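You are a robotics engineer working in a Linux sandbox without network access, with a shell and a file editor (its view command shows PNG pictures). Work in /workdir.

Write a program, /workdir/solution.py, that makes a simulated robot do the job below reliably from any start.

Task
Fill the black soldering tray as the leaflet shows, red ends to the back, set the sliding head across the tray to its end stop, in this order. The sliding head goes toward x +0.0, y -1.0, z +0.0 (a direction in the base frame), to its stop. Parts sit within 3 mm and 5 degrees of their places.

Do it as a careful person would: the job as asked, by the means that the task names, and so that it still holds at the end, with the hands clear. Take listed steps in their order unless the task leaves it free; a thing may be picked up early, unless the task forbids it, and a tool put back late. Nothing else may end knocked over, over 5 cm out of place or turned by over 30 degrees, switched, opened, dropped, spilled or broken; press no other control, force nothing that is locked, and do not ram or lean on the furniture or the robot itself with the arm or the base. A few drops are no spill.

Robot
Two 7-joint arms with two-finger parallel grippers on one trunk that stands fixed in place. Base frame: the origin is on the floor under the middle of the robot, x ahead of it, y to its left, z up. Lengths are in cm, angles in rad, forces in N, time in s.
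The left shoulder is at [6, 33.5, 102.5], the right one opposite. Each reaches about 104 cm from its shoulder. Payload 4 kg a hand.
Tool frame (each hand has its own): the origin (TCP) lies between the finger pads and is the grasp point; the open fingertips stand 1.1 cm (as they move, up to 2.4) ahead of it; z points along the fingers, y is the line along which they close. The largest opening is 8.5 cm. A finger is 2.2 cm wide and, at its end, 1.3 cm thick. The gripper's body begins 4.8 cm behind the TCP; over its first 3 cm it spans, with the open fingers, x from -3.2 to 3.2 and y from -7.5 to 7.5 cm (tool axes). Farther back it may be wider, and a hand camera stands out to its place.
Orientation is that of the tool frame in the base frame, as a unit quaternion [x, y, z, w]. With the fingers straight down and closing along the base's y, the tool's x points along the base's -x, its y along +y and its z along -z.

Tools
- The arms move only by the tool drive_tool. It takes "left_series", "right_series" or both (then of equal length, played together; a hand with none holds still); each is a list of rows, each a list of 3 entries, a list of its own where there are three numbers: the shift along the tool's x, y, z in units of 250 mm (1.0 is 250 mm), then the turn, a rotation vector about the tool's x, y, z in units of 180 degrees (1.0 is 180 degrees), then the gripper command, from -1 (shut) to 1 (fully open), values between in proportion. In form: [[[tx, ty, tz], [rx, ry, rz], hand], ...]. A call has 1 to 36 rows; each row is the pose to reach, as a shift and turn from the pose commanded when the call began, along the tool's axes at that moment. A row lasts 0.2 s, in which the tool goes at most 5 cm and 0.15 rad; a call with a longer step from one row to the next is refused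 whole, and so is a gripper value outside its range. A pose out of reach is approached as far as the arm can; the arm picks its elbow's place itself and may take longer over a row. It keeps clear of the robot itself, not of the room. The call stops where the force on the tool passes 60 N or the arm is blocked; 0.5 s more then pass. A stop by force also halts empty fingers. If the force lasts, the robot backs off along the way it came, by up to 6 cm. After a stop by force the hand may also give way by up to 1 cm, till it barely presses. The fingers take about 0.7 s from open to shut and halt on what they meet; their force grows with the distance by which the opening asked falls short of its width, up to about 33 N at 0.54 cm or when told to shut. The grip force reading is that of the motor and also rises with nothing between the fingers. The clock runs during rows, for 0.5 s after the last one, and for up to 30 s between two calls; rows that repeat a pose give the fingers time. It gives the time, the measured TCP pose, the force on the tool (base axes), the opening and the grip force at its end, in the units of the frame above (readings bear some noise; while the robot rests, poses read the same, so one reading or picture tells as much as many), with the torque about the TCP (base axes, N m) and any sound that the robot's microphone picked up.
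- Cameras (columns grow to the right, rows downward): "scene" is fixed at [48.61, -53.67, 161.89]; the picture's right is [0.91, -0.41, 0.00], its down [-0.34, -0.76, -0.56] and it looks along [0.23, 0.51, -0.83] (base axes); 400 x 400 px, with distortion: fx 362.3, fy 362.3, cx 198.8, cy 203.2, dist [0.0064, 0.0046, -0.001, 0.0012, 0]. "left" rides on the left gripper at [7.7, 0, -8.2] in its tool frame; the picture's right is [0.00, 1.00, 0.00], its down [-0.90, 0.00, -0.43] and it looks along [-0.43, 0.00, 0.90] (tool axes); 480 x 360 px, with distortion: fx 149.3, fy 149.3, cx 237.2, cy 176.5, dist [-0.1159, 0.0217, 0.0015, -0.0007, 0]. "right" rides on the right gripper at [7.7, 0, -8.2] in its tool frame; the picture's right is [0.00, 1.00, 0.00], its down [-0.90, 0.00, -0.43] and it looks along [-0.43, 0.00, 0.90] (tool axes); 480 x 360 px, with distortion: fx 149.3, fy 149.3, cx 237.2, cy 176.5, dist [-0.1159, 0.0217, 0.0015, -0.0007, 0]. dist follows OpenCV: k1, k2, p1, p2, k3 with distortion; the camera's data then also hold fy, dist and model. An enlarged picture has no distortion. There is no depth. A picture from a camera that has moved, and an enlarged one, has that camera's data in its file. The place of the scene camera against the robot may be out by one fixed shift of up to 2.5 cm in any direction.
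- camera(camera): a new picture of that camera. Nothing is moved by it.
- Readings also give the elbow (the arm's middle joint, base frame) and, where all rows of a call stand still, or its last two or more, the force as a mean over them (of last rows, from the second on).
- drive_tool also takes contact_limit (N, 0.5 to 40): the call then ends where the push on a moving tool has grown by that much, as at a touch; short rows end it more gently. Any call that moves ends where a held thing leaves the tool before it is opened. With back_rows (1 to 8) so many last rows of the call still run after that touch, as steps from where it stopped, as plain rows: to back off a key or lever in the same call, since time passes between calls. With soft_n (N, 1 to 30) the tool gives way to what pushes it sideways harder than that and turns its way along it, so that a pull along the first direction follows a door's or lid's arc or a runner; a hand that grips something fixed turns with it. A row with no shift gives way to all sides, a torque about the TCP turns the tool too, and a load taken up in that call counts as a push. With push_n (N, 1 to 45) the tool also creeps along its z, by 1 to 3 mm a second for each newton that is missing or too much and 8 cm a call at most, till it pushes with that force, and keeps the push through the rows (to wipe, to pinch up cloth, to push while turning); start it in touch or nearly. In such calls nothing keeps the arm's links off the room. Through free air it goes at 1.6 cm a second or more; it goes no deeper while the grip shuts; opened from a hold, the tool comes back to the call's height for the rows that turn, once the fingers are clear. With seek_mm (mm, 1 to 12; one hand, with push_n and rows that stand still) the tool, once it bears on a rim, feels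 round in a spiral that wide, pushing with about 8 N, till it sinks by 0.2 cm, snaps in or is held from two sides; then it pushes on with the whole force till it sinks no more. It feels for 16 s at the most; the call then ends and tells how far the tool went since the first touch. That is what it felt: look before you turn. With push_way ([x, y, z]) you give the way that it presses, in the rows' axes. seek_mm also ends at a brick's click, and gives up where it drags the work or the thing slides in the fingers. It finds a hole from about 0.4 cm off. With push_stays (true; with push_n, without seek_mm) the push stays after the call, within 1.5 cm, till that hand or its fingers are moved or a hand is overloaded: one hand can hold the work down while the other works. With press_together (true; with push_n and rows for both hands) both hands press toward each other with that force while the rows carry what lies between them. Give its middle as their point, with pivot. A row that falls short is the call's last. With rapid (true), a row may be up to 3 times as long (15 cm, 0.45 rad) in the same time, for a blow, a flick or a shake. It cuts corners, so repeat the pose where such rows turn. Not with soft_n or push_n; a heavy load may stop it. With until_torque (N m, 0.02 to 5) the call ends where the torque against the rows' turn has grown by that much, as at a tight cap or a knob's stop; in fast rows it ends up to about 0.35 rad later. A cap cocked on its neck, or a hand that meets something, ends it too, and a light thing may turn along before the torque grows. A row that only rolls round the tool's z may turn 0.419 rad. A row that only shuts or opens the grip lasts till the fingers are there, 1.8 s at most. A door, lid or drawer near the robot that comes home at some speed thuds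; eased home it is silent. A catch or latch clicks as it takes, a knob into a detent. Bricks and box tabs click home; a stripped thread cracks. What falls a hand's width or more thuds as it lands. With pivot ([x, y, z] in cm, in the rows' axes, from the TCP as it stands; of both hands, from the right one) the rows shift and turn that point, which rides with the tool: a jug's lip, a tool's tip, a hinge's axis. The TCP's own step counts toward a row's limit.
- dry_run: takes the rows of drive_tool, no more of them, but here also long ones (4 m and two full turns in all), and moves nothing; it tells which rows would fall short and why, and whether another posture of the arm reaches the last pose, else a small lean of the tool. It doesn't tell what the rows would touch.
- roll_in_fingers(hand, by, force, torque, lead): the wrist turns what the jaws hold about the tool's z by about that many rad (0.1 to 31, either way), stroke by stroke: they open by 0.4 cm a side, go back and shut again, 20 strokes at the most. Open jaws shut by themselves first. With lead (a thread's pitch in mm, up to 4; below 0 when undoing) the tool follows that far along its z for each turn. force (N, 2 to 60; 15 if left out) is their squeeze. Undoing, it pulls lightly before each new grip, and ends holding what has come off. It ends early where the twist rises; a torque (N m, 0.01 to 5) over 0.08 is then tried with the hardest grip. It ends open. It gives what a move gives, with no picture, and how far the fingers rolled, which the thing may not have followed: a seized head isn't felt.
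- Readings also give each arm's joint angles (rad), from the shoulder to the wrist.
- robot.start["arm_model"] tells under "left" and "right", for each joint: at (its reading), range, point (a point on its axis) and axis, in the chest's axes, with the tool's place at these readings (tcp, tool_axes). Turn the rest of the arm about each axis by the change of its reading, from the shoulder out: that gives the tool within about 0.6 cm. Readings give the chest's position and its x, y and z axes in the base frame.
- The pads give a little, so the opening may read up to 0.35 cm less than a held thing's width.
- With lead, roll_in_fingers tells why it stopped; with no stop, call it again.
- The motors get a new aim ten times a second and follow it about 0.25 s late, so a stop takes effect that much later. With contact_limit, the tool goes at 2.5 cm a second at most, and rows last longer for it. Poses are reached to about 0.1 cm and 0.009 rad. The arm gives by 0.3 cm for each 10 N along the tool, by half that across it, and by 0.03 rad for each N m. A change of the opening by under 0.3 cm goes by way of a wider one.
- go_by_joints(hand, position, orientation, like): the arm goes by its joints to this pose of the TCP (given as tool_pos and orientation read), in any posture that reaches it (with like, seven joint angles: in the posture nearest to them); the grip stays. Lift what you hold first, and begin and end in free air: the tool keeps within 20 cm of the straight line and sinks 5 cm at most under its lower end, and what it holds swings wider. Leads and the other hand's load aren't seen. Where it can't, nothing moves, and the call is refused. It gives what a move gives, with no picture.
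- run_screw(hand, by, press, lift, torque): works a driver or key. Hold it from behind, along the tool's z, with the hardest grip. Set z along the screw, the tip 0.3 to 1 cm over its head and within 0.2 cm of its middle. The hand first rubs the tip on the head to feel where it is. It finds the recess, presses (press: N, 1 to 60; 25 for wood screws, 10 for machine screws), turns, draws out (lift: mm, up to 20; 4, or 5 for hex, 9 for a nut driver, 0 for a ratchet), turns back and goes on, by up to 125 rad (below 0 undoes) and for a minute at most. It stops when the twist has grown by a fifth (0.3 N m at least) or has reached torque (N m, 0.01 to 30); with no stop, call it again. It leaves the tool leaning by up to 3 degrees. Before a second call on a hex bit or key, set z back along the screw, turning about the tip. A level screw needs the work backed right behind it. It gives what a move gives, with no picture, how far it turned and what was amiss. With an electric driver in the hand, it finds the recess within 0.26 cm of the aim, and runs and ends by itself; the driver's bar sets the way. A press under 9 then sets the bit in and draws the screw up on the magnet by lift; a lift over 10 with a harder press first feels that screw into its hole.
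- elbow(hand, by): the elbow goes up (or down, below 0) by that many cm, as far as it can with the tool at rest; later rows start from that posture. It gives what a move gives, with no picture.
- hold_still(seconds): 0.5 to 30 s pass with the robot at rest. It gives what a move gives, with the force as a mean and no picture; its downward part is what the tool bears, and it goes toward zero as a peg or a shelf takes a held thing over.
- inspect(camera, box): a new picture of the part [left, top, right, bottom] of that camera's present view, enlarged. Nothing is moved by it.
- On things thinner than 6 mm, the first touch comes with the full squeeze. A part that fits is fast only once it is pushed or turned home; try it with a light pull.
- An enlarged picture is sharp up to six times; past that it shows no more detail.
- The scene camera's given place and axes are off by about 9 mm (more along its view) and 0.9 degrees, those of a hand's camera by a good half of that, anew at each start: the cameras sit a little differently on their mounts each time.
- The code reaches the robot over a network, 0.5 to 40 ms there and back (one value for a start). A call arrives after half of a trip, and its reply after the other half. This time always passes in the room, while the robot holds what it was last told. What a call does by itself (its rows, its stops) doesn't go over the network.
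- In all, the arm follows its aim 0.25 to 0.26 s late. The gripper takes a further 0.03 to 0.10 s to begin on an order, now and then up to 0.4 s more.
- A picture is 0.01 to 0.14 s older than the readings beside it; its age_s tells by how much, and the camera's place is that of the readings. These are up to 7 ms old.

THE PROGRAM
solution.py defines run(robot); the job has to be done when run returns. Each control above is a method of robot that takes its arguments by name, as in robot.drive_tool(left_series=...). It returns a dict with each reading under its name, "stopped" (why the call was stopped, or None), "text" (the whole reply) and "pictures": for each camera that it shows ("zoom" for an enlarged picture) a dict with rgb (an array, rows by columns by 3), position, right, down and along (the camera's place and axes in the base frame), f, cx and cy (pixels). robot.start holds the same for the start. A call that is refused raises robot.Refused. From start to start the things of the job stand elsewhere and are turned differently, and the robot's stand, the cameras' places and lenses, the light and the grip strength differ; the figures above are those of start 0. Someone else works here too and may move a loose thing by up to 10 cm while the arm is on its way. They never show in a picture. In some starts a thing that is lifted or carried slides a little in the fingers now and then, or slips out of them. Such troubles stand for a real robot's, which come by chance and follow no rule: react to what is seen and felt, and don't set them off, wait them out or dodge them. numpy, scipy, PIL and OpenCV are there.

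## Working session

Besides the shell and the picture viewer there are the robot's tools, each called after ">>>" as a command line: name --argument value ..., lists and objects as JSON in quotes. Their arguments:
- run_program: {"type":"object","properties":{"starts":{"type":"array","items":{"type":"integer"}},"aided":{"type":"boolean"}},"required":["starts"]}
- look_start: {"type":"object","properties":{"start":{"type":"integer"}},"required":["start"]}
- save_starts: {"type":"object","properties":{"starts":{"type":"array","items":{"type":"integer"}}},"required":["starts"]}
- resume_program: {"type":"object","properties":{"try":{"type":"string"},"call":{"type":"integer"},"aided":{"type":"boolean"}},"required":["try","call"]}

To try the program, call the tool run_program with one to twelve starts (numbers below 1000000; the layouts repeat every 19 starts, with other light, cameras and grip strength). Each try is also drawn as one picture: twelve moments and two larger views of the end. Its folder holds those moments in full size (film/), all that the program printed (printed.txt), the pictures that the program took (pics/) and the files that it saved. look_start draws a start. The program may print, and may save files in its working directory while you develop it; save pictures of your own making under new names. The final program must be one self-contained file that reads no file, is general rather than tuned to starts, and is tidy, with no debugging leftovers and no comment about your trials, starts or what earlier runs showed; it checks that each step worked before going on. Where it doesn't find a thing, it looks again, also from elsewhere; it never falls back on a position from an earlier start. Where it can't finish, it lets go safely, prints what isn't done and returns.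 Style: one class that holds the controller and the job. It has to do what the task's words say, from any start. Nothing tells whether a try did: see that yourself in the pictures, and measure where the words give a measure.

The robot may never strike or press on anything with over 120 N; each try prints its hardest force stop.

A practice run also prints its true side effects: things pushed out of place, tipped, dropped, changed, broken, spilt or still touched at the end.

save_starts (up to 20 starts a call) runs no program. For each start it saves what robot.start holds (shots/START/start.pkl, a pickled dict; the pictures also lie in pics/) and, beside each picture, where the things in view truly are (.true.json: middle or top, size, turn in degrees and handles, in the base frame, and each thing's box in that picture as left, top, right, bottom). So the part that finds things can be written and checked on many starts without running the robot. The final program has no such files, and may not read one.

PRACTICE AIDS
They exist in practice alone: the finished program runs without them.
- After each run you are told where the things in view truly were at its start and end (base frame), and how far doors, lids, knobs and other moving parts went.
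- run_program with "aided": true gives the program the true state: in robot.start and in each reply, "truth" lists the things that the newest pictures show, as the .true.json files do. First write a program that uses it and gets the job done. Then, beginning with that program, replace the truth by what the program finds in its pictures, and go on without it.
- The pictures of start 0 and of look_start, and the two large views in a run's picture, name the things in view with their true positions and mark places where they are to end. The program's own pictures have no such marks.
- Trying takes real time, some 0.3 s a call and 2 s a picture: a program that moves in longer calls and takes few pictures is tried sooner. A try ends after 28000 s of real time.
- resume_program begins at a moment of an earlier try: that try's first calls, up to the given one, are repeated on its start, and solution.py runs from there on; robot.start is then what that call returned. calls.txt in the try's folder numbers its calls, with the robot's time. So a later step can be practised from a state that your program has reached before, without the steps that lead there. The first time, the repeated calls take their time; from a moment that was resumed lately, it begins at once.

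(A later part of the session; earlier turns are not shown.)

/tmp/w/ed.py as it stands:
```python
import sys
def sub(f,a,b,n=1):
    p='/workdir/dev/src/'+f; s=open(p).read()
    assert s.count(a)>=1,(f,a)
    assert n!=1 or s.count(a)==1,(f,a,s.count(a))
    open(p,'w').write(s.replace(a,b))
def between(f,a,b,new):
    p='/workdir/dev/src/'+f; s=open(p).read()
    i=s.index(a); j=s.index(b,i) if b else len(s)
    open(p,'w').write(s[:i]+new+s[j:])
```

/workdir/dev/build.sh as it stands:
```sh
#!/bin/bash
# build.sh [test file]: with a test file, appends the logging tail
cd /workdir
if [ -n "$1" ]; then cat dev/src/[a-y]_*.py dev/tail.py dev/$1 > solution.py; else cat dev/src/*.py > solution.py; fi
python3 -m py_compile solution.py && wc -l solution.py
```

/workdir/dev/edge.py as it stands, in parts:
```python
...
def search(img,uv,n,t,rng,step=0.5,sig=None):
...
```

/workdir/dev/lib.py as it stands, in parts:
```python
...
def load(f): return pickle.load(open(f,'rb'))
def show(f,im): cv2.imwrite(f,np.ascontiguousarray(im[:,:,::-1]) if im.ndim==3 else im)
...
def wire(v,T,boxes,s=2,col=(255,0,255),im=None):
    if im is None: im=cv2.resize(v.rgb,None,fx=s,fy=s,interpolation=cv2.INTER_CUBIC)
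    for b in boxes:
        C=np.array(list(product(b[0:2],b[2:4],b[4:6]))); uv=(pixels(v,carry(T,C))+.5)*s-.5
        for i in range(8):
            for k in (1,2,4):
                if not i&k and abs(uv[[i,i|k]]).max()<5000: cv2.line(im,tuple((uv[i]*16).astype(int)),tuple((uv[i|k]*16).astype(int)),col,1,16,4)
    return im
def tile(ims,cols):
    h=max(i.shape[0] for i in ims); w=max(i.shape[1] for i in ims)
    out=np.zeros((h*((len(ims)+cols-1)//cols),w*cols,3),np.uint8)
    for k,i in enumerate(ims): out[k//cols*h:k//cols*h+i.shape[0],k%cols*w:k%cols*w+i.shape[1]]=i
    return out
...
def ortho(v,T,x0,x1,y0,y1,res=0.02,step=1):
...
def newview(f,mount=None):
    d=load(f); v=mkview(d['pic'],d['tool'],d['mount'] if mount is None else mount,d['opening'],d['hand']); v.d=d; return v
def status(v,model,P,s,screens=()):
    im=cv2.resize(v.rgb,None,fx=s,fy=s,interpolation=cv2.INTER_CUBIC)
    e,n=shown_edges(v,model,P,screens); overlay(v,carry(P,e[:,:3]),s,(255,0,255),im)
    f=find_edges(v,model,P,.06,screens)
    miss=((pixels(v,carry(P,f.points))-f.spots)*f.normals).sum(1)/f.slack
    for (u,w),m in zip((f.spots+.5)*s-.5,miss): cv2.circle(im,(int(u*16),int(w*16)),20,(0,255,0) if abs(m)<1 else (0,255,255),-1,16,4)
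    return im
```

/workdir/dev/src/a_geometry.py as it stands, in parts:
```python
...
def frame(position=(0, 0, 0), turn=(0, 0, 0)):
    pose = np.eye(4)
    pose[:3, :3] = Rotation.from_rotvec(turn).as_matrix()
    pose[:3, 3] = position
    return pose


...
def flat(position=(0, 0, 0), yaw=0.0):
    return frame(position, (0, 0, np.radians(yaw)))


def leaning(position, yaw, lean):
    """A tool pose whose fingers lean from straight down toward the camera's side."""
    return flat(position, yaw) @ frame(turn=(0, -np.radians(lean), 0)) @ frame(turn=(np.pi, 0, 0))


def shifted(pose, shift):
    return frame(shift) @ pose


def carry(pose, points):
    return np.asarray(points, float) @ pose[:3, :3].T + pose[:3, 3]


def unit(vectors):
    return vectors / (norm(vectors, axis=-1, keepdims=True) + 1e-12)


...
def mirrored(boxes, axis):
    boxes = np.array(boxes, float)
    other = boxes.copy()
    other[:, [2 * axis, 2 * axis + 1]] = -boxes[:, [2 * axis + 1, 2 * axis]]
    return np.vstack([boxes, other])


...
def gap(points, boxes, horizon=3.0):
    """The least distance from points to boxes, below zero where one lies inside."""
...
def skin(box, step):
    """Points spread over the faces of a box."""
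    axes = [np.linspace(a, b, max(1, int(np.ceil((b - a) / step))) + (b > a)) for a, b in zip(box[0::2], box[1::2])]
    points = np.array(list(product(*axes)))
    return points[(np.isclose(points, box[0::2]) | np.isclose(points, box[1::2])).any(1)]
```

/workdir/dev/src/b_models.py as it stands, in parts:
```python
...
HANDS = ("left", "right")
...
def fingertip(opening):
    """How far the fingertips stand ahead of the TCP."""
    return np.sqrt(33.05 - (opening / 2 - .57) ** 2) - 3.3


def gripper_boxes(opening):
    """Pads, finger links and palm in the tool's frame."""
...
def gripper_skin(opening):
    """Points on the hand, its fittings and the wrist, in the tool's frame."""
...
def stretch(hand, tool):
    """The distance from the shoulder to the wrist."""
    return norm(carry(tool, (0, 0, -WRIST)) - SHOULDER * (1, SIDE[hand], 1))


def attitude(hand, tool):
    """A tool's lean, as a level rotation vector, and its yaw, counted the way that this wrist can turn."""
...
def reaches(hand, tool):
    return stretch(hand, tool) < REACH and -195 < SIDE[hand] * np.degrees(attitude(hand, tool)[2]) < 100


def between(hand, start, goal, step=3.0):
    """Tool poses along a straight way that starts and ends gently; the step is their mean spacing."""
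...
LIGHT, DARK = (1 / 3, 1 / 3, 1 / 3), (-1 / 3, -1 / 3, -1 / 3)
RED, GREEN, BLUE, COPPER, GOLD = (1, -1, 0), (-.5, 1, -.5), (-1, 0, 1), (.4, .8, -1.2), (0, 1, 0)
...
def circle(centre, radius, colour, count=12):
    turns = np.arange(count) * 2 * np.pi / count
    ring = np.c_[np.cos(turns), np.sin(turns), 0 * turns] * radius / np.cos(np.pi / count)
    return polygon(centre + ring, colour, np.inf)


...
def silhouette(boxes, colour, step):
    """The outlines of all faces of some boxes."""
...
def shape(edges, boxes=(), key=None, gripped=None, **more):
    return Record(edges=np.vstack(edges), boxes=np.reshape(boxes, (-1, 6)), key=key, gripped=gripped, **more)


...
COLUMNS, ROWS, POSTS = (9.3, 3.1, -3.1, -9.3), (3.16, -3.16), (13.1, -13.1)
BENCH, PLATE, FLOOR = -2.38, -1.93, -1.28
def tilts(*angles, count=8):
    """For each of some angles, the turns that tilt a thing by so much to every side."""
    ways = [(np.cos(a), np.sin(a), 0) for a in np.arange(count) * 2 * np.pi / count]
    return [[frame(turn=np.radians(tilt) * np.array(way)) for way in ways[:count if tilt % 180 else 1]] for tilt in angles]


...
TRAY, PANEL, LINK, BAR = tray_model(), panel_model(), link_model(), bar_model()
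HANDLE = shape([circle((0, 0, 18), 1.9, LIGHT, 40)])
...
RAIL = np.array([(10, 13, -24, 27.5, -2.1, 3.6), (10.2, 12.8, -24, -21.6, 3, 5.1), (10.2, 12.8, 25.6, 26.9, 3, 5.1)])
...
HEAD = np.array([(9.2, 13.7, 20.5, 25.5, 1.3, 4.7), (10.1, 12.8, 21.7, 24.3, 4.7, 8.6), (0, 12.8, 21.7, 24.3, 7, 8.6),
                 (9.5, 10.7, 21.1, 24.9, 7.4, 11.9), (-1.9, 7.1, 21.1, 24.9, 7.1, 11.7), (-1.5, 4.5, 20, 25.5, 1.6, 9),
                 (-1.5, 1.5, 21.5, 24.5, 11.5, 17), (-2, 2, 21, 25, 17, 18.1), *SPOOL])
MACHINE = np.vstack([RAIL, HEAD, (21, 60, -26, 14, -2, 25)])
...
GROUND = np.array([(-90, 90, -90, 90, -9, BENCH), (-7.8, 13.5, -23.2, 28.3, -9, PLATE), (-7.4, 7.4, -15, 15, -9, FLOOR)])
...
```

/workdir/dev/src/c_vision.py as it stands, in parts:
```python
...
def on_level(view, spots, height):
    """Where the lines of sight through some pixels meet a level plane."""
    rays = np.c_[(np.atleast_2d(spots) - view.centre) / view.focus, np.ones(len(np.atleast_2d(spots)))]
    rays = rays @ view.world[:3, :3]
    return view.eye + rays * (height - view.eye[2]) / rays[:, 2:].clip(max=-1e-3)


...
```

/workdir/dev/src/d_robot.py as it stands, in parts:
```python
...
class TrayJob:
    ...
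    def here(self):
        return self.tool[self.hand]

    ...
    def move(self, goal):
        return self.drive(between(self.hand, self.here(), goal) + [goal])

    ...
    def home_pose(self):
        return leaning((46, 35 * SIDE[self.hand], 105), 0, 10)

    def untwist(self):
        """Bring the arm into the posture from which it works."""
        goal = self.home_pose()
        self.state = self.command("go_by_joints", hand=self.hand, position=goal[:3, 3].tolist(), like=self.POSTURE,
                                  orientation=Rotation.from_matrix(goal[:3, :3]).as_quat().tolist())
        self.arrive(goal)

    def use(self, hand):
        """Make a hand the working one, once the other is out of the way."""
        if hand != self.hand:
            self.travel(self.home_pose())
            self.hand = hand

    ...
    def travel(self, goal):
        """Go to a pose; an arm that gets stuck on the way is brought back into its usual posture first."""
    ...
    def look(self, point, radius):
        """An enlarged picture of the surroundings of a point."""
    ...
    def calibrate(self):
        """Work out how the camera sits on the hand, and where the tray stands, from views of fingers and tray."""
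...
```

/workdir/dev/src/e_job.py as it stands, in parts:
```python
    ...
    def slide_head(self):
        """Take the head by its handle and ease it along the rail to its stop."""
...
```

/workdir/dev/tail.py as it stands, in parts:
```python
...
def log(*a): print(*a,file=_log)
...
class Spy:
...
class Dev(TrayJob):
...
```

```bash
cd /workdir; sed -n '/FILL 11/,$p' runs/024_start0/log.txt | grep -vE 'look|local|truth' | cut -c1-170 | head -50
```

```text
# FILL 11 link call 72 t 185.1
# PLAN left link [89.19  19.704 74.686] cost 33.34 room -0.274 att [ 31. -34.   8.] 0.84 2.4 [0.013 0.002 4.2  ]
  [73] t=202.3 drive l n=36 p=[84.59, 14.81, 87.16] F=[-0.4, 0.2, 0.8] w=2.4 g=0.1 q=[0.5, 1.2, 0.2, 0.5, 0.6, 1.1, -0.8]  
  [74] t=203.7 drive l n=4 p=[88.72, 18.87, 81.49] F=[-0.9, 0.4, -0.8] w=2.4 g=0.0 q=[0.4, 1.4, 0.2, 0.3, 0.6, 1.1, -0.8]  
# sight 1.0 [ 0.138  0.229 -0.016  0.     0.002 -0.005]
  [76] t=207.8 drive l n=18 p=[88.64, 18.54, 77.85] F=[2.1, -2.1, 0.6] w=2.34 g=0.1 q=[0.4, 1.5, 0.2, 0.3, 0.6, 1.1, -0.8] {'contact_limit': 4, 'soft_n': 30} stopped in r
  [77] t=208.5 drive l n=1 p=[88.65, 18.54, 77.86] F=[0.7, -1.2, -1.0] w=2.34 g=0.0 q=[0.4, 1.5, 0.2, 0.3, 0.6, 1.1, -0.8]  
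  [78] t=210.7 drive l n=8 p=[88.78, 18.27, 81.29] F=[-0.9, -0.2, 0.4] w=2.38 g=0.1 q=[0.4, 1.4, 0.2, 0.4, 0.6, 1.1, -0.8] {'contact_limit': 12, 'soft_n': 30} 
# MISHAP a link could not be gripped
  [79] t=213.2 drive l n=10 p=[86.52, 16.22, 84.47] F=[0.1, 0.4, 0.1] w=2.38 g=0.1 q=[0.5, 1.3, 0.2, 0.5, 0.6, 1.1, -0.8] {'contact_limit': 12, 'soft_n': 30} 
  [80] t=218.5 drive l n=21 p=[82.91, 27.7, 91.92] F=[-0.1, 0.0, 0.1] w=8.53 g=0.1 q=[-0.1, 1.1, -0.4, 0.6, 0.2, 1.2, 0.4]  
# identify link 0.985 [89.282 19.561 74.624 -0.003 -0.025 -2.517]
# PLAN left link [89.28  19.566 74.646] cost 34.06 room -0.304 att [-42. -24. -37.] 1.4 2.6 [-0.016  0.079  4.199]
  [83] t=229.9 drive l n=13 p=[89.02, 20.85, 81.28] F=[0.2, -1.1, -0.3] w=2.55 g=0.0 q=[-0.2, 1.5, -0.7, 0.4, -0.1, 1.1, 0.9]  
# sight 0.936 [ 0.061 -0.167 -0.043 -0.015  0.003  0.01 ]
  [85] t=233.4 drive l n=18 p=[89.0, 20.81, 78.03] F=[3.6, 0.0, 1.0] w=2.55 g=0.1 q=[-0.2, 1.5, -0.7, 0.4, -0.1, 1.0, 0.9] {'contact_limit': 4, 'soft_n': 30} stopped in r
  [86] t=234.1 drive l n=1 p=[89.0, 20.81, 78.04] F=[3.2, 0.6, 0.5] w=2.55 g=0.1 q=[-0.2, 1.5, -0.7, 0.4, -0.1, 1.0, 0.9]  
  [87] t=236.0 drive l n=7 p=[88.91, 20.92, 81.34] F=[-0.2, -0.3, -0.4] w=2.55 g=0.0 q=[-0.2, 1.5, -0.7, 0.4, -0.1, 1.0, 0.9] {'contact_limit': 12, 'soft_n': 30} 
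# MISHAP a link could not be gripped
  [88] t=238.1 drive l n=8 p=[88.87, 20.87, 85.18] F=[0.7, 0.5, 0.2] w=2.55 g=0.1 q=[-0.2, 1.4, -0.7, 0.4, -0.1, 1.1, 0.9] {'contact_limit': 12, 'soft_n': 30} 
  [89] t=241.6 drive l n=13 p=[77.81, 30.66, 89.38] F=[0.2, 1.1, -0.1] w=8.51 g=0.1 q=[-0.4, 0.9, -0.6, 1.4, -0.0, 0.4, 0.7]  
# identify link 0.0 [94.978  0.298 75.253  0.     0.     1.632]
# identify link 1.0 [89.106 19.653 74.639  0.022  0.018 -2.492]
# PLAN left link [89.102 19.657 74.649] cost 37.155 room -0.762 att [ 27. -33.  23.] 0.84 2.0 [-0.582 -2.071  3.607]
# MISHAP there is no clear way for the hand
# PLAN left link [89.102 19.657 74.649] cost 39.933 room -0.32 att [  34.  -35. -160.] 0.84 2.1 [-0.048 -0.076  4.199]
  [93] t=270.5 drive l n=36 p=[85.26, 18.51, 97.06] F=[0.3, -1.0, -0.4] w=2.13 g=0.0 q=[0.4, 1.1, -0.1, 0.5, 0.9, 1.3, 2.1]  
  [94] t=272.5 drive l n=7 p=[88.3, 18.59, 80.98] F=[-0.5, -0.7, 0.1] w=2.13 g=0.0 q=[0.4, 1.4, -0.0, 0.4, 0.9, 1.1, 2.1]  
# sight 0.0 [-0.     0.    -0.    -0.     0.    -0.249]
# MISHAP a link is not where it was
  [96] t=274.7 drive l n=8 p=[88.3, 18.45, 84.93] F=[0.5, 0.7, -0.4] w=2.13 g=0.0 q=[0.4, 1.4, -0.0, 0.4, 0.9, 1.2, 2.1] {'contact_limit': 12, 'soft_n': 30} 
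  [97] t=283.0 drive l n=36 p=[76.68, 30.29, 88.17] F=[0.0, -0.9, -0.1] w=8.5 g=0.0 q=[-0.5, 0.9, -0.6, 1.6, 0.2, 0.1, 0.8]  
  [98] t=285.1 drive l n=8 p=[75.82, 31.58, 86.9] F=[0.1, -0.8, 0.0] w=8.5 g=0.0 q=[-0.7, 1.0, -0.8, 1.6, 0.1, 0.1, 0.8]  
# identify link 0.0 [96.495 -8.251 75.253  0.     0.     2.217]
# identify link 0.0 [96.753 -6.334 75.253  0.     0.     2.154]
# identify link 0.0 [97.018 -1.79  75.253  0.     0.     2.312]
# identify link 0.986 [89.108 19.805 74.804  0.019  0.004 -2.509]
# PLAN left link [89.177 19.742 74.691] cost 37.295 room -0.415 att [ 25. -31.  11.] 0.84 2.3 [-0.451 -1.9    3.718]
# MISHAP there is no clear way for the hand
  [104] t=311.2 drive l n=14 p=[65.39, 32.83, 91.79] F=[0.0, 0.5, 0.0] w=8.5 g=0.0 q=[-0.0, 0.6, -0.0, 1.6, 0.0, 0.6, -0.0]  
  [106] t=313.0 drive l n=6 p=[79.22, 37.91, 91.78] F=[-1.0, -0.3, 0.2] w=8.5 g=0.0 q=[-0.1, 0.9, -0.0, 1.0, -0.0, 1.0, 0.1]  
# identify link 0.986 [89.239 19.824 75.043 -0.004 -0.003 -2.512]
# identify link 0.565 [69.492 57.211 72.429 -0.194 -2.571 -0.834]
# PLAN left link [89.297 19.619 74.751] cost 37.716 room -0.979 att [ 20. -28.  36.] 0.84 2.0 [-1.94  -1.408  3.448]
# MISHAP there is no clear way for the hand
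# PLAN left link [89.297 19.619 74.751] cost 38.091 room -0.305 att [-41. -23. -37.] 1.4 2.6 [0.161 2.891 3.043]
  [110] t=337.8 drive l n=20 p=[89.01, 23.66, 80.2] F=[-0.9, 0.0, -0.6] w=2.65 g=0.0 q=[-0.2, 1.5, -0.6, 0.3, -0.3, 1.1, 1.0]  
# sight 0.987 [-0.118 -0.147 -0.084  0.004 -0.003  0.004]
  [112] t=340.8 drive l n=18 p=[89.04, 21.88, 78.02] F=[2.2, 0.2, 0.1] w=2.59 g=0.0 q=[-0.2, 1.5, -0.6, 0.3, -0.3, 1.1, 1.0] {'contact_limit': 4, 'soft_n': 30} stopped in
  [113] t=341.5 drive l n=1 p=[89.05, 21.88, 78.03] F=[2.1, 1.1, 0.3] w=2.59 g=0.2 q=[-0.2, 1.5, -0.6, 0.3, -0.3, 1.1, 1.0]  
```

```bash
cd /tmp/w; cat > e4.py <<'E'
from ed import *
between('b_models.py','    holes = [circle((x, 0, .6)','TRAY, PANEL','''    body, holes = bounds * (1, 1, .96, .96, 1, 1), [circle((x, 0, .6), .37, DARK, 20) for x in POSTS]
    return shape([silhouette([body], GREEN, .4), *holes], body, name="bar", bounds=bounds, turns=(0, 180), swing=.04,
                 key=shape(holes), patch=Record(hues=(115, 165), lengths=(20, 33), width=.8, centre=(0, 0, .3), yaws=(0,)),
                 grasps=grasps(bounds, (-.4,), (0, 180)), rests=tilts(0), usual=(0, -32))


''')
E
python3 e4.py; cat > k1.py <<'E'
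exec(open('/workdir/dev/lib.py').read())
ims=[]
for f in sorted(glob.glob('/workdir/runs/024_start0/v*.pkl'))[28:]:
    d=load(f)
    if d['who'] in('sight','survey') and len(ims)<6:
        v=newview(f); print(f[-8:],d['who'],carry(inv(d['tray']),v.eye).round(1))
        ims.append(wire(v,d['tray'],np.vstack([RAIL,HEAD[:5],HEAD[8::3]]),1.1))
show('g.png',tile(ims,3))
E
python3 k1.py; ls /workdir/runs/024_start0/film
```

```text
v029.pkl survey [16.8 27.7 25.5]
v031.pkl sight [21.1 25.7 15.1]
v032.pkl survey [ 8.6 32.5 23.7]
v035.pkl sight [ 8.5 15.2  4.4]
v036.pkl survey [ 4.8 34.6 21.5]
v041.pkl survey [-0.5 35.5 25.5]
00_0s.png
01_22s.png
02_49s.png
03_72s.png
04_91s.png
05_129s.png
06_156s.png
07_202s.png
08_244s.png
09_311s.png
10_429s.png
11_477s.png
```

View /tmp/w/g.png

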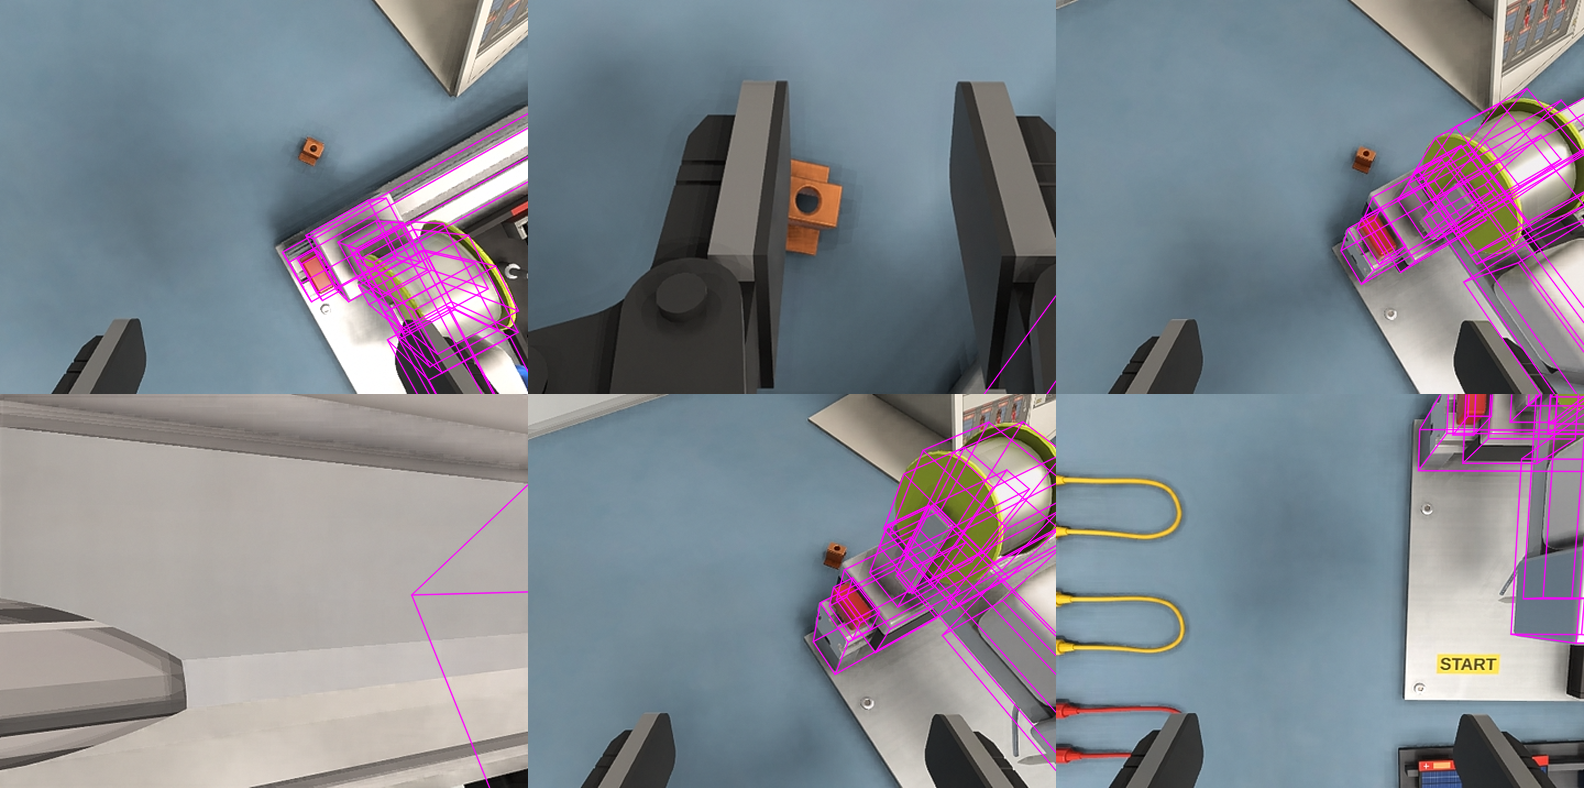

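```bash
cd /tmp/w; cat > k2.py <<'E'
exec(open('/workdir/dev/lib.py').read())
T=flat((70.5,-2,76.38))
def best(x,y,opening,low,off=0,top=4,quiet=False):
    sk=gripper_skin(opening); tipz=fingertip(opening); res=[]
    for az,el,ro in product(range(-90,61,6),range(12,85,5),range(0,360,15)):
        R=leaning((0,0,0),az,90-el)@flat(yaw=ro)
        P=carry(R,sk); c=carry(R,(0,off,tipz-.4))
        sh=np.array([x,y,0])-c; sh[2]=BENCH+low-P[:,2].min()
        if c[2]+sh[2]>BENCH+1.3: continue
        tool=T@shifted(R,sh)
        if not reaches('left',tool): continue
        res.append((gap(P+sh,MACHINE),az,el,ro,round(c[2]+sh[2]-BENCH,2),np.degrees(attitude('left',tool)).round()))
    res.sort(key=lambda r:-r[0]); return res[:top]
for op,low,off in ((0,.2,0),(0,.9,0),(2.0,.25,0),(5,.25,2.5),(5,.25,-2.5),(8.5,.25,4.25),(8.5,.25,-4.25)):
    print(op,low,off)
    for r in best(18.7,21.7,op,low,off,3): print('   ',round(r[0],2),*r[1:])
E
python3 k2.py; python3 - <<'E'
import json,glob,numpy as np
for k in range(19):
    L={}
    for f in glob.glob(f'/workdir/shots/{k}/pics/*.true.json'):
        d=json.load(open(f)); d=d if isinstance(d,list) else d.get('things',d)
        for t in d:
            if 'link' in t['name']: L[tuple(t['centre'][:2])]=t['yaw']
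    print(k,[(round(x-70.5,1),round(y+2,1),a) for (x,y),a in L.items() if x>80 or y<29],len(L))
E
```

```text
0 0.2 0
    0.07 -60 47 285 1.21 [-37. -21.  15.]
    0.05 -60 47 105 1.21 [ -37.  -21. -165.]
    0.03 -60 42 105 1.25 [ -42.  -24. -165.]
0 0.9 0
2.0 0.25 0
    -0.78 -6 57 0 1.18 [ -3. -33.  -6.]
    -0.82 -18 57 0 1.18 [-10. -31. -18.]
    -0.84 0 57 0 1.18 [ -0. -33.  -0.]
5 0.25 2.5
    -0.44 12 62 180 1.12 [   6.  -27. -168.]
    -0.46 -36 62 0 1.12 [-16. -23. -36.]
    -0.46 18 62 180 1.12 [   9.  -27. -162.]
5 0.25 -2.5
    -0.44 12 62 0 1.12 [  6. -27.  12.]
    -0.46 18 62 0 1.12 [  9. -27.  18.]
    -0.53 -60 37 270 1.26 [-46. -26.  30.]
8.5 0.25 4.25
    -0.06 -30 62 0 1.12 [-14. -24. -30.]
    -0.17 -24 62 0 1.12 [-11. -26. -24.]
    -0.34 -18 62 15 1.2 [ -9. -27. -33.]
8.5 0.25 -4.25
    -0.48 -42 52 255 1.22 [-25. -28.  63.]
    -0.51 6 57 0 1.18 [  3. -33.   6.]
    -0.56 6 62 0 1.12 [  3. -28.   6.]
0 [(18.7, 21.7, 36.0)] 3
1 [(17.8, 29.8, -17.0)] 4
2 [(18.8, 25.2, -11.0), (22.5, 21.5, -8.0)] 4
3 [(10.7, 36.5, -29.0)] 4
4 [(15.4, 33.7, -33.0), (19.9, 31.6, 17.0)] 4
5 [(14.7, 36.6, -12.0)] 4
6 [(-9.5, 30.5, 9.0)] 3
7 [(-6.0, 30.8, 2.0), (16.8, 26.5, -13.0)] 4
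8 [] 4
9 [(14.1, 31.6, 16.0)] 4
10 [(-6.2, 30.6, 13.0), (15.9, 30.9, 23.0)] 4
11 [(23.3, 26.6, 18.0)] 1
12 [(14.7, 34.1, 27.0), (18.7, 26.4, 36.0)] 4
13 [(17.2, 33.4, 4.0)] 4
14 [(16.1, 31.5, 14.0)] 4
15 [(22.4, 24.7, -21.0)] 3
16 [(16.1, 26.9, 1.0), (20.0, 25.1, -10.0)] 3
17 [] 3
18 [] 4
```

```bash
cd /tmp/w; grep -E 'calib |stopped' /workdir/runs/024_start0/log.txt | cut -c1-120; cat > k3.py <<'E'
exec(open('/workdir/dev/lib.py').read())
import re
L=open('/workdir/runs/024_start0/log.txt').read().split('\n')
k=None
for l in L:
    m=re.search(r'look (\d+) sight',l)
    if m: k=int(m[1])
    if 'stopped' in l and "'contact_limit': 4" in l:
        p=eval(re.search(r'p=(\[.*?\])',l)[1]); w=float(re.search(r'w=([\d.]+)',l)[1]); F=re.search(r'F=(\[.*?\])',l)[1]
        d=load(f'/workdir/runs/024_start0/v{k:03d}.pkl'); tool=d['tool'].copy(); tool[:3,3]=p
        sk=gripper_skin(round(w,1)); P=carry(inv(d['tray'])@tool,sk)
        out=np.maximum(MACHINE[:,0::2]-P[:,None],P[:,None]-MACHINE[:,1::2]); D=norm(out.clip(min=0),axis=2)+out.max(2).clip(max=0)
        print(k,p,F)
        for b in np.argsort(D.min(0))[:3]:
            i=D[:,b].argmin(); print('    ',round(D[i,b],2),'box',b,'hand',sk[i].round(1),'at',P[i].round(1))
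E
python3 k3.py
```

```text
# calib right [-0.007  0.021 -0.007  0.002  0.    -0.    70.514 -1.962 76.32  -0.029] [0.1   0.021 0.057 0.048 0.054 0.0
# calib left [-0.033 -0.018  0.005 -0.002  0.002 -0.004 70.428 -2.024 76.333  0.046] [0.035 0.029 0.077 0.037 0.028 0.06
  [76] t=207.8 drive l n=18 p=[88.64, 18.54, 77.85] F=[2.1, -2.1, 0.6] w=2.34 g=0.1 q=[0.4, 1.5, 0.2, 0.3, 0.6, 1.1, -0.
  [85] t=233.4 drive l n=18 p=[89.0, 20.81, 78.03] F=[3.6, 0.0, 1.0] w=2.55 g=0.1 q=[-0.2, 1.5, -0.7, 0.4, -0.1, 1.0, 0.
  [112] t=340.8 drive l n=18 p=[89.04, 21.88, 78.02] F=[2.2, 0.2, 0.1] w=2.59 g=0.0 q=[-0.2, 1.5, -0.6, 0.3, -0.3, 1.1, 
  [154] t=472.9 drive l n=18 p=[86.82, 16.96, 79.53] F=[-0.2, -1.9, -0.4] w=2.25 g=0.0 q=[0.5, 1.4, 0.3, 0.4, 0.4, 1.1, 
28 [88.64, 18.54, 77.85] [2.1, -2.1, 0.6]
     0.01 box 19 hand [  9.8   1.4 -10.5] at [21.  13.9 14.1]
     0.03 box 3 hand [-2.  -2.5 -4.8] at [13.4 20.5  4.7]
     0.08 box 0 hand [-5.4  1.5 -8.2] at [ 9.9 15.5  3.5]
31 [89.0, 20.81, 78.03] [3.6, 0.0, 1.0]
     -0.31 box 4 hand [-0.7  5.  -6.3] at [12.5 23.8  6.9]
     -0.1 box 5 hand [ 0.   5.  -7.3] at [12.6 24.2  8. ]
     0.03 box 11 hand [ 0.7  5.  -8.3] at [12.7 24.6  9.2]
45 [89.04, 21.88, 78.02] [2.2, 0.2, 0.1]
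     0.13 box 4 hand [-0.7  5.  -5.3] at [12.9 24.1  6.3]
     0.15 box 2 hand [-2.6  3.2 -6.5] at [12.5 26.8  5.2]
     0.22 box 3 hand [-0.7  5.  -3.3] at [13.7 22.8  4.9]
69 [86.82, 16.96, 79.53] [-0.2, -1.9, -0.4]
     -0.07 box 5 hand [-0.7 -5.  -4.3] at [12.3 21.8  7.6]
     -0.07 box 4 hand [-0.7 -5.  -4.3] at [12.3 21.8  7.6]
     -0.01 box 12 hand [ 0.  -5.  -5.3] at [12.4 21.4  8.8]
```

```bash
cd /tmp/w; cat > k4.py <<'E'
exec(open('/workdir/dev/lib.py').read())
T=flat((70.5,-2,76.38))
links=[(18.7,21.7,36),(18.8,25.2,-11),(22.5,21.5,-8),(16.8,26.5,-13),(23.3,26.6,18),(18.7,26.4,36),(22.4,24.7,-21),(16.1,26.9,1),(20,25.1,-10),(17.8,29.8,-17),(15.9,30.9,23),(14.1,31.6,16)]
def rooms(x,y,yw,G,M):
    P=flat((x,y,BENCH+.7),yw); res=[]
    for g in G:
        t=P@g.tool
        if not reaches('left',T@t) or t[2,2]>-.55: continue
        if gap(carry(t,gripper_skin(g.width)),GROUND)<-.12: continue
        sk=carry(t,gripper_skin(g.opening)); r=gap(sk,M)
        res.append((r,g,t,sk))
    res.sort(key=lambda r:-r[0]); out=[]
    for r,g,t,sk in res[:25]:
        back=-t[:3,2]; ro=max(min(gap(sk+4.2*unit(w)*s,M) for s in(.15,.3,.5,.75,1)) for w in(np.array((0,0,1.)),back,back+(.4,0,0),back+(0,.4,0)))
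        out.append((round(min(r,ro),2),g.width,g.opening,np.degrees(attitude('left',T@t)).round().tolist()))
    return max(out) if out else None
if __name__=='__main__':
  for l in links:
    print(l,*[rooms(*l,LINK.grasps,np.vstack([RAIL,HEAD-(0,0,s,s,0,0),MACHINE[-1]]))[:1 if s else 4] for s in (0,3,5,7,9)])
E
python3 k4.py
```

```text
(18.7, 21.7, 36) (np.float64(-0.2), 0.84, np.float64(2.4), [30.0, -34.0, -173.0]) (np.float64(0.24),) (np.float64(0.44),) (np.float64(0.46),) (np.float64(0.66),)
(18.8, 25.2, -11) (np.float64(1.1), 0.84, np.float64(2.2), [-31.0, -21.0, -14.0]) (np.float64(1.51),) (np.float64(1.51),) (np.float64(1.51),) (np.float64(1.51),)
(22.5, 21.5, -8) (np.float64(0.42), 0.84, np.float64(2.5), [-41.0, -32.0, -30.0]) (np.float64(0.68),) (np.float64(1.42),) (np.float64(1.74),) (np.float64(1.74),)
(16.8, 26.5, -13) (np.float64(0.69), 0.84, np.float64(2.6), [-20.0, -17.0, 19.0]) (np.float64(0.86),) (np.float64(0.86),) (np.float64(0.86),) (np.float64(0.86),)
(23.3, 26.6, 18) (np.float64(2.66), 0.84, np.float64(2.6), [-28.0, -31.0, -4.0]) (np.float64(2.66),) (np.float64(2.66),) (np.float64(2.66),) (np.float64(2.66),)
(18.7, 26.4, 36) (np.float64(1.26), 0.84, np.float64(2.4), [-18.0, -21.0, 19.0]) (np.float64(1.76),) (np.float64(1.76),) (np.float64(1.76),) (np.float64(1.76),)
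(22.4, 24.7, -21) (np.float64(1.59), 0.84, np.float64(2.0), [-33.0, -31.0, -192.0]) (np.float64(1.59),) (np.float64(1.59),) (np.float64(1.59),) (np.float64(1.59),)
(16.1, 26.9, 1) (np.float64(0.46), 0.84, np.float64(2.6), [-18.0, -17.0, 32.0]) (np.float64(0.46),) (np.float64(0.46),) (np.float64(0.46),) (np.float64(0.46),)
(20, 25.1, -10) (np.float64(1.19), 0.84, np.float64(2.0), [-27.0, -27.0, -3.0]) (np.float64(1.3),) (np.float64(1.3),) (np.float64(1.3),) (np.float64(1.3),)
(17.8, 29.8, -17) (np.float64(2.5), 0.84, np.float64(2.6), [-19.0, -20.0, 16.0]) (np.float64(2.5),) (np.float64(2.5),) (np.float64(2.5),) (np.float64(2.5),)
(15.9, 30.9, 23) (np.float64(2.94), 0.84, np.float64(2.6), [-19.0, -16.0, 52.0]) (np.float64(2.94),) (np.float64(2.94),) (np.float64(2.94),) (np.float64(2.94),)
(14.1, 31.6, 16) (3.0, 1.4, np.float64(2.7), [-14.0, -14.0, 75.0]) (3.0,) (3.0,) (3.0,) (3.0,)
```

```bash
cd /tmp/w; cat > k5.py <<'E'
exec(open('/workdir/dev/lib.py').read())
from scipy.optimize import differential_evolution as de
T=flat((70.5,-2,76.38)); L=np.array([18.7,21.7,BENCH])
M=MACHINE
def evalp(x,maxop,R0,verbose=False):
    az,el,ro,op,a,b,h=x
    op=round(2.2+op*(maxop-2.2),1); R=leaning((0,0,0),az,90-el)@flat(yaw=ro); sk=gripper_skin(op)
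    # the link's top (height h) lies at pad coordinates (a,b*free,tip-.25)
    c=carry(R,(a,b*(op/2-1.05),fingertip(op)-.3)); sh=L+(0,0,h)-c
    P=carry(R,sk)+sh; low=min(P[:,2].min(),(carry(R,gripper_skin(1.0))+sh)[:,2].min())-BENCH
    tool=T@shifted(R,sh); st=stretch('left',tool)
    pen=5*max(0,.1-low)+3*max(0,st-R0)+(0 if -195<np.degrees(attitude('left',tool)[2])<100 else 5)
    g=gap(P,M)
    if verbose: print(f'room {g:.2f} pen {pen:.2f} az {az:.0f} el {el:.0f} ro {ro:.0f} op {op} a {a:.2f} b {b*(op/2-1.05):.2f} h {h:.2f} low {low:.2f} roll {np.degrees(np.arcsin(R[2,1])):.0f}',np.degrees(attitude('left',tool)).round())
    return -g+pen
for maxop,R0 in ((2.6,72.9),(2.6,73.3),(8.5,72.9),(8.5,73.3)):
  for bounds in ([(-80,-10),(25,75),(-180,180)],[(-10,50),(25,75),(-180,180)]):
    r=de(evalp,bounds+[(0,1),(-.9,.9),(-1,1),(.6,1.2)],args=(maxop,R0),seed=1,popsize=14,maxiter=70,polish=False); print(maxop,R0,end=' '); evalp(r.x,maxop,R0,True)
E
time python3 k5.py
```

```text
2.6 72.9 room 0.11 pen 0.01 az -61 el 44 ro -35 op 2.2 a -0.90 b -0.01 h 1.20 low 0.10 roll 24 [-40. -22. -27.]
2.6 72.9 room -0.69 pen 0.00 az -4 el 57 ro -0 op 2.6 a -0.17 b 0.09 h 0.91 low 0.11 roll 0 [ -2. -33.  -4.]
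2.6 73.3 room 0.18 pen 0.00 az -62 el 44 ro -35 op 2.2 a -0.90 b -0.04 h 1.20 low 0.10 roll 24 [-41. -21. -27.]
2.6 73.3 room 0.01 pen 0.00 az 41 el 50 ro 31 op 2.5 a -0.89 b -0.19 h 1.20 low 0.11 roll -20 [ 26. -31.  10.]
8.5 72.9 room -0.50 pen 0.00 az -50 el 58 ro -26 op 3.5 a -0.85 b 0.46 h 1.20 low 0.12 roll 14 [-24. -21. -23.]
8.5 72.9 room -0.05 pen 0.00 az 40 el 48 ro 33 op 2.2 a -0.87 b -0.02 h 1.17 low 0.12 roll -21 [ 27. -32.   7.]
8.5 73.3 room 0.02 pen 0.02 az -62 el 44 ro -32 op 2.2 a -0.90 b 0.04 h 1.20 low 0.12 roll 23 [-41. -21. -30.]
8.5 73.3 room -0.02 pen 0.00 az 25 el 61 ro 7 op 5.8 a -0.79 b -1.80 h 1.14 low 0.11 roll -4 [ 12. -27.  18.]
real	5m53.327s
user	5m32.766s
sys	0m20.376s
```

```bash
cd /workdir/dev; cat > t_x.py <<'E'
def run(robot):
    j=Dev(Spy(robot))
    for j.hand in HANDS: j.untwist()
    for hand in HANDS[::-1]:
        j.use(hand); j.calibrate()
    j.travel(j.home_pose())
    for yaw,op in ((90,2.4),(45,2.4),(0,2.4),(-90,2.4),(0,0)):
        j.hand='left'; j.asked['left']=op; j.move(leaning((58,4,98),yaw,0)); L=j.here()
        j.hand='right'; j.asked['right']=8.5; j.move(leaning((58,-20,100),90,80)); j.look(carry(L,(0,0,-7)),10)
        _pickle.dump((L,j.state['left_gripper_width']),open(f'L{j.k}.pkl','wb'))
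    j.move(j.home_pose()); j.hand='left'
    try: j.slide_head()
    except Mishap as e: log('NOT DONE',e)
E
./build.sh t_x.py
```

```text
1317 solution.py
```

>>> run_program --starts '[6]' --aided true

```text
start 6: the program ran to its end; ended at 126 s after 55 calls; force stops 0; side effects: none; picture: runs/025_start6/film.png
truly, at the start (base frame, cm): red-ended solar panel middle [55.1, 23.9, 75.5], turned 179.0 degrees; red-ended solar panel middle [55.0, 17.2, 75.5], turned -179.0 degrees; red-ended solar panel middle [54.9, 10.5, 75.5], turned 0.0 degrees; red-ended solar panel middle [54.8, 3.8, 75.5], turned 178.0 degrees; red-ended solar panel middle [54.7, -2.9, 75.5], turned -2.0 degrees; red-ended solar panel middle [54.6, -9.6, 75.5], turned 179.0 degrees; red-ended solar panel middle [54.5, -16.3, 75.5], turned 177.0 degrees; red-ended solar panel middle [54.5, -23.0, 75.5], turned -1.0 degrees; copper link middle [61.0, 28.5, 74.7], turned 9.0 degrees; copper link middle [67.6, 34.0, 74.7], turned 6.0 degrees; copper link middle [71.9, 36.0, 74.7], turned 1.0 degrees; hold-down bar middle [73.8, -29.8, 74.6], turned 1.0 degrees; hold-down bar middle [67.7, -39.2, 74.6], turned -3.0 degrees; sliding head middle [76.1, 21.0, 85.6], slid to 0.0 (shut 0.0, open 41.0); long panel board middle [54.8, 0.4, 74.7], turned -91.0 degrees; red test lead middle [59.5, 47.8, 74.3]
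truly, at the end (base frame, cm): red-ended solar panel middle [55.1, 23.9, 75.5], turned 179.0 degrees; red-ended solar panel middle [55.0, 17.2, 75.5], turned -179.0 degrees; red-ended solar panel middle [54.9, 10.5, 75.5], turned 0.0 degrees; red-ended solar panel middle [54.8, 3.8, 75.5], turned 178.0 degrees; red-ended solar panel middle [54.7, -2.9, 75.5], turned -2.0 degrees; red-ended solar panel middle [54.6, -9.6, 75.5], turned 179.0 degrees; red-ended solar panel middle [54.5, -16.3, 75.5], turned 177.0 degrees; red-ended solar panel middle [54.5, -23.0, 75.5], turned -1.0 degrees; copper link middle [61.0, 28.5, 74.7], turned 9.0 degrees; copper link middle [67.6, 34.0, 74.7], turned 6.0 degrees; copper link middle [71.9, 36.0, 74.7], turned 1.0 degrees; hold-down bar middle [73.8, -29.8, 74.6], turned 1.0 degrees; hold-down bar middle [67.7, -39.2, 74.6], turned -3.0 degrees; sliding head middle [76.1, 21.0, 85.6], slid to 0.0 (shut 0.0, open 41.0); long panel board middle [54.8, 0.4, 74.7], turned -91.0 degrees; new brush middle [62.5, -48.0, 76.3], turned -90.0 degrees
truly, parts that move: sliding head slides from 0 (shut) to 410 (open) mm: 0 at the start, 0 to 0 on the way, 0 at the end
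```

```bash
cd /tmp/w; tail -22 /workdir/runs/025_start6/log.txt | cut -c1-170; cat > k6.py <<'E'
exec(open('/workdir/dev/lib.py').read())
ims=[]
for k in range(12,17):
    v=newview(f'/workdir/runs/025_start6/v{k:03d}.pkl'); L,w=load(f'/workdir/runs/025_start6/L{k}.pkl')
    im=wire(v,L,np.vstack([gripper_boxes(w),[(6.5, 9.8, -1.4, 1.4, -11.7, -8.2), (3.8, 6.5, -.6, .6, -12.6, -10.4),(3.5, 8, -4.6, 4.6, -16.6, -14.2), (-5.4, -3, -1.5, 1.5, -12, -8.2)]]),1.3)
    ims.append(im[:,90:560])
for k in (17,):
    v=newview(f'/workdir/runs/025_start6/v{k:03d}.pkl'); v.screens=[]; ims.append(status(v,HANDLE,v.d['tray']@flat((0,23,0)),1.3)[:,90:560])
show('g.png',tile(ims,3))
E
python3 k6.py
```

```text
  [41] look 16 run right [ 58.   4. 105.] r=10.0
  [42] t=114.4 drive r n=35 p=[45.92, -34.97, 104.98] F=[-0.1, -0.1, 0.7] w=8.51 g=0.0 q=[-0.2, 0.1, -0.2, 1.7, 0.0, 1.1, 0.0]  
  [43] t=117.5 drive l n=13 p=[67.61, 21.27, 100.45] F=[-0.9, -0.7, 0.4] w=8.54 g=0.1 q=[-0.1, 0.5, -0.3, 1.5, -0.1, 0.7, 0.4]  
  [44] t=118.5 drive l n=2 p=[67.46, 21.11, 100.27] F=[0.8, -0.3, -0.1] w=8.46 g=0.1 q=[-0.1, 0.5, -0.3, 1.5, -0.1, 0.7, 0.4]  
  [45] look 17 find_head left [70.5 20.1 94.3] r=8.0
# HEAD 0.175 [ 0.016 16.248 -0.132]
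  [46] t=120.1 drive l n=5 p=[67.51, 12.06, 100.43] F=[0.2, -0.2, 0.1] w=8.51 g=0.1 q=[0.1, 0.5, -0.2, 1.4, -0.0, 0.7, 0.2]  
  [47] look 18 find_head left [70.6 12.1 94.3] r=8.0
# HEAD 0.2 [ 0.335 15.685  0.136]
  [48] t=121.4 drive l n=4 p=[67.57, 4.2, 100.6] F=[0.2, 0.2, 0.8] w=8.51 g=0.1 q=[0.3, 0.6, -0.2, 1.3, 0.1, 0.7, 0.1]  
  [49] look 19 find_head left [70.6  4.1 94.3] r=8.0
# HEAD 0.207 [ 0.292 11.242 -0.001]
  [50] t=122.8 drive l n=4 p=[67.72, -3.94, 100.35] F=[-0.3, 1.0, 0.8] w=8.51 g=0.1 q=[0.5, 0.7, -0.1, 1.2, 0.1, 0.8, -0.1]  
  [51] look 20 find_head left [70.6 -3.9 94.3] r=8.0
# HEAD 0.15 [ 0.226 -5.771  0.149]
  [52] t=124.2 drive l n=4 p=[67.75, -11.92, 100.37] F=[-0.6, 0.0, -0.4] w=8.51 g=0.0 q=[0.6, 0.8, -0.1, 0.9, 0.1, 0.9, -0.2]  
  [53] look 21 find_head left [ 70.6 -11.9  94.3] r=8.0
# HEAD 0.15 [  0.212 -14.986  -0.162]
  [54] t=125.6 drive l n=4 p=[67.61, -19.99, 100.33] F=[-0.9, 0.1, -0.8] w=8.46 g=0.0 q=[0.7, 1.0, -0.0, 0.6, 0.2, 1.1, -0.3]  
  [55] look 22 find_head left [ 70.6 -19.9  94.3] r=8.0
# HEAD 0.2 [ -0.022 -19.14    0.068]
NOT DONE the head is not to be found
```

View /tmp/w/g.png

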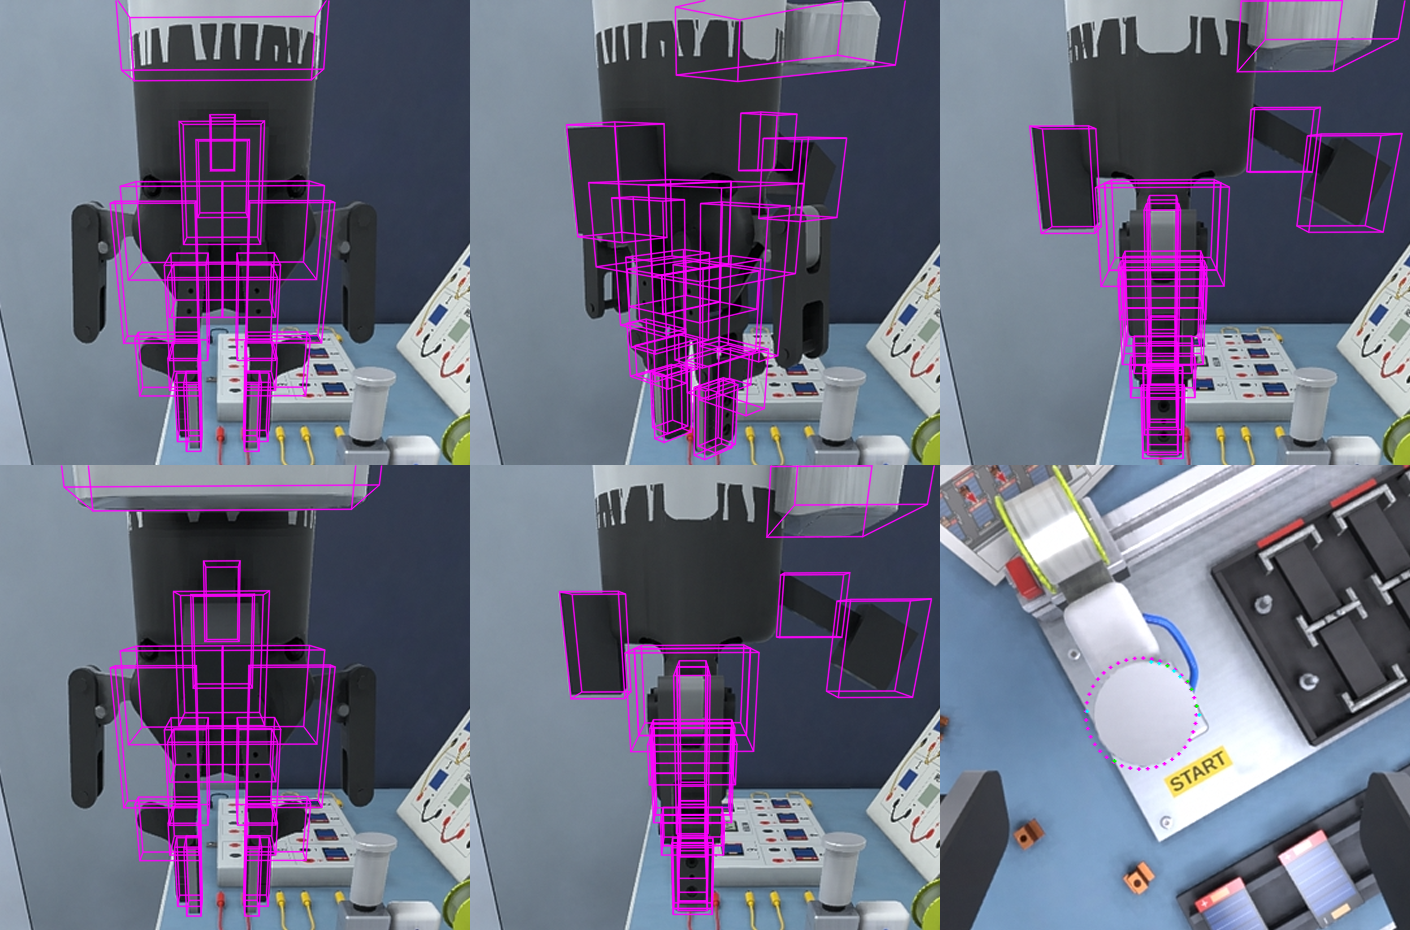

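```bash
cd /tmp/w; cat > k7.py <<'E'
exec(open('/workdir/dev/lib.py').read())
import re
L=open('/workdir/runs/024_start0/log.txt').read().split('\n')
outer=np.vstack([skin(b,.3) for b in mirrored([(-.7,.7,5.3,6.7,-9.2,-3.3)],1)])
k=None
for l in L:
    m=re.search(r'look (\d+) sight',l)
    if m: k=int(m[1])
    if 'stopped' in l and "'contact_limit': 4" in l:
        p=eval(re.search(r'p=(\[.*?\])',l)[1]); w=float(re.search(r'w=([\d.]+)',l)[1]); F=re.search(r'F=(\[.*?\])',l)[1]
        d=load(f'/workdir/runs/024_start0/v{k:03d}.pkl'); tool=d['tool'].copy(); tool[:3,3]=p
        print(k,F,[round(gap(carry(inv(d['tray'])@shifted(tool,s*(d['tool']-tool)[:3,3]),outer),MACHINE),2) for s in(0,.25,.5,.75,1)])
for k in (17,18,19):
    v=newview(f'/workdir/runs/025_start6/v{k:03d}.pkl'); T=v.d['tray']
    m=((2.*v.hsv[...,0]-58)%360<=32)&(v.hsv[...,1]>70)&(v.hsv[...,2]>40)
    if m.any():
        x,y,_=carry(inv(T),on_level(v,np.argwhere(m)[:,::-1],T[2,3]+12.5)).T; s=abs(x-10.2)<3
        print(k,m.sum(),s.sum(),np.percentile(y[s],(3,97)) if s.any() else None,np.percentile(2.*v.hsv[...,0][m],(5,50,95)))
v=newview('/workdir/runs/025_start6/v012.pkl'); Lp,w=load('/workdir/runs/025_start6/L12.pkl')
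a=ortho(v,Lp@frame(turn=(0,np.pi/2,0))@flat(yaw=0),-3,14,-8,8,.025)
v=newview('/workdir/runs/025_start6/v014.pkl'); Lp,w=load('/workdir/runs/025_start6/L14.pkl')
b=ortho(v,Lp@flat(yaw=90)@frame(turn=(0,np.pi/2,0)),-3,14,-8,8,.025)
g=lambda i:(255*(i/255)**.55).astype(np.uint8)
show('g.png',tile([g(a),g(b)],2))
E
python3 k7.py
```

```text
28 [2.1, -2.1, 0.6] [np.float64(-1.05), np.float64(-1.07), np.float64(-0.96), np.float64(-0.65), np.float64(-0.28)]
31 [3.6, 0.0, 1.0] [np.float64(-1.13), np.float64(-1.22), np.float64(-1.39), np.float64(-1.54), np.float64(-1.45)]
45 [2.2, 0.2, 0.1] [np.float64(-1.13), np.float64(-0.9), np.float64(-0.74), np.float64(-0.6), np.float64(-0.37)]
69 [-0.2, -1.9, -0.4] [np.float64(-1.17), np.float64(-1.21), np.float64(-1.35), np.float64(-1.39), np.float64(-1.44)]
17 870 859 [21.187 24.631] [64. 68. 72.]
18 2571 2553 [20.384 25.103] [64. 70. 74.]
```

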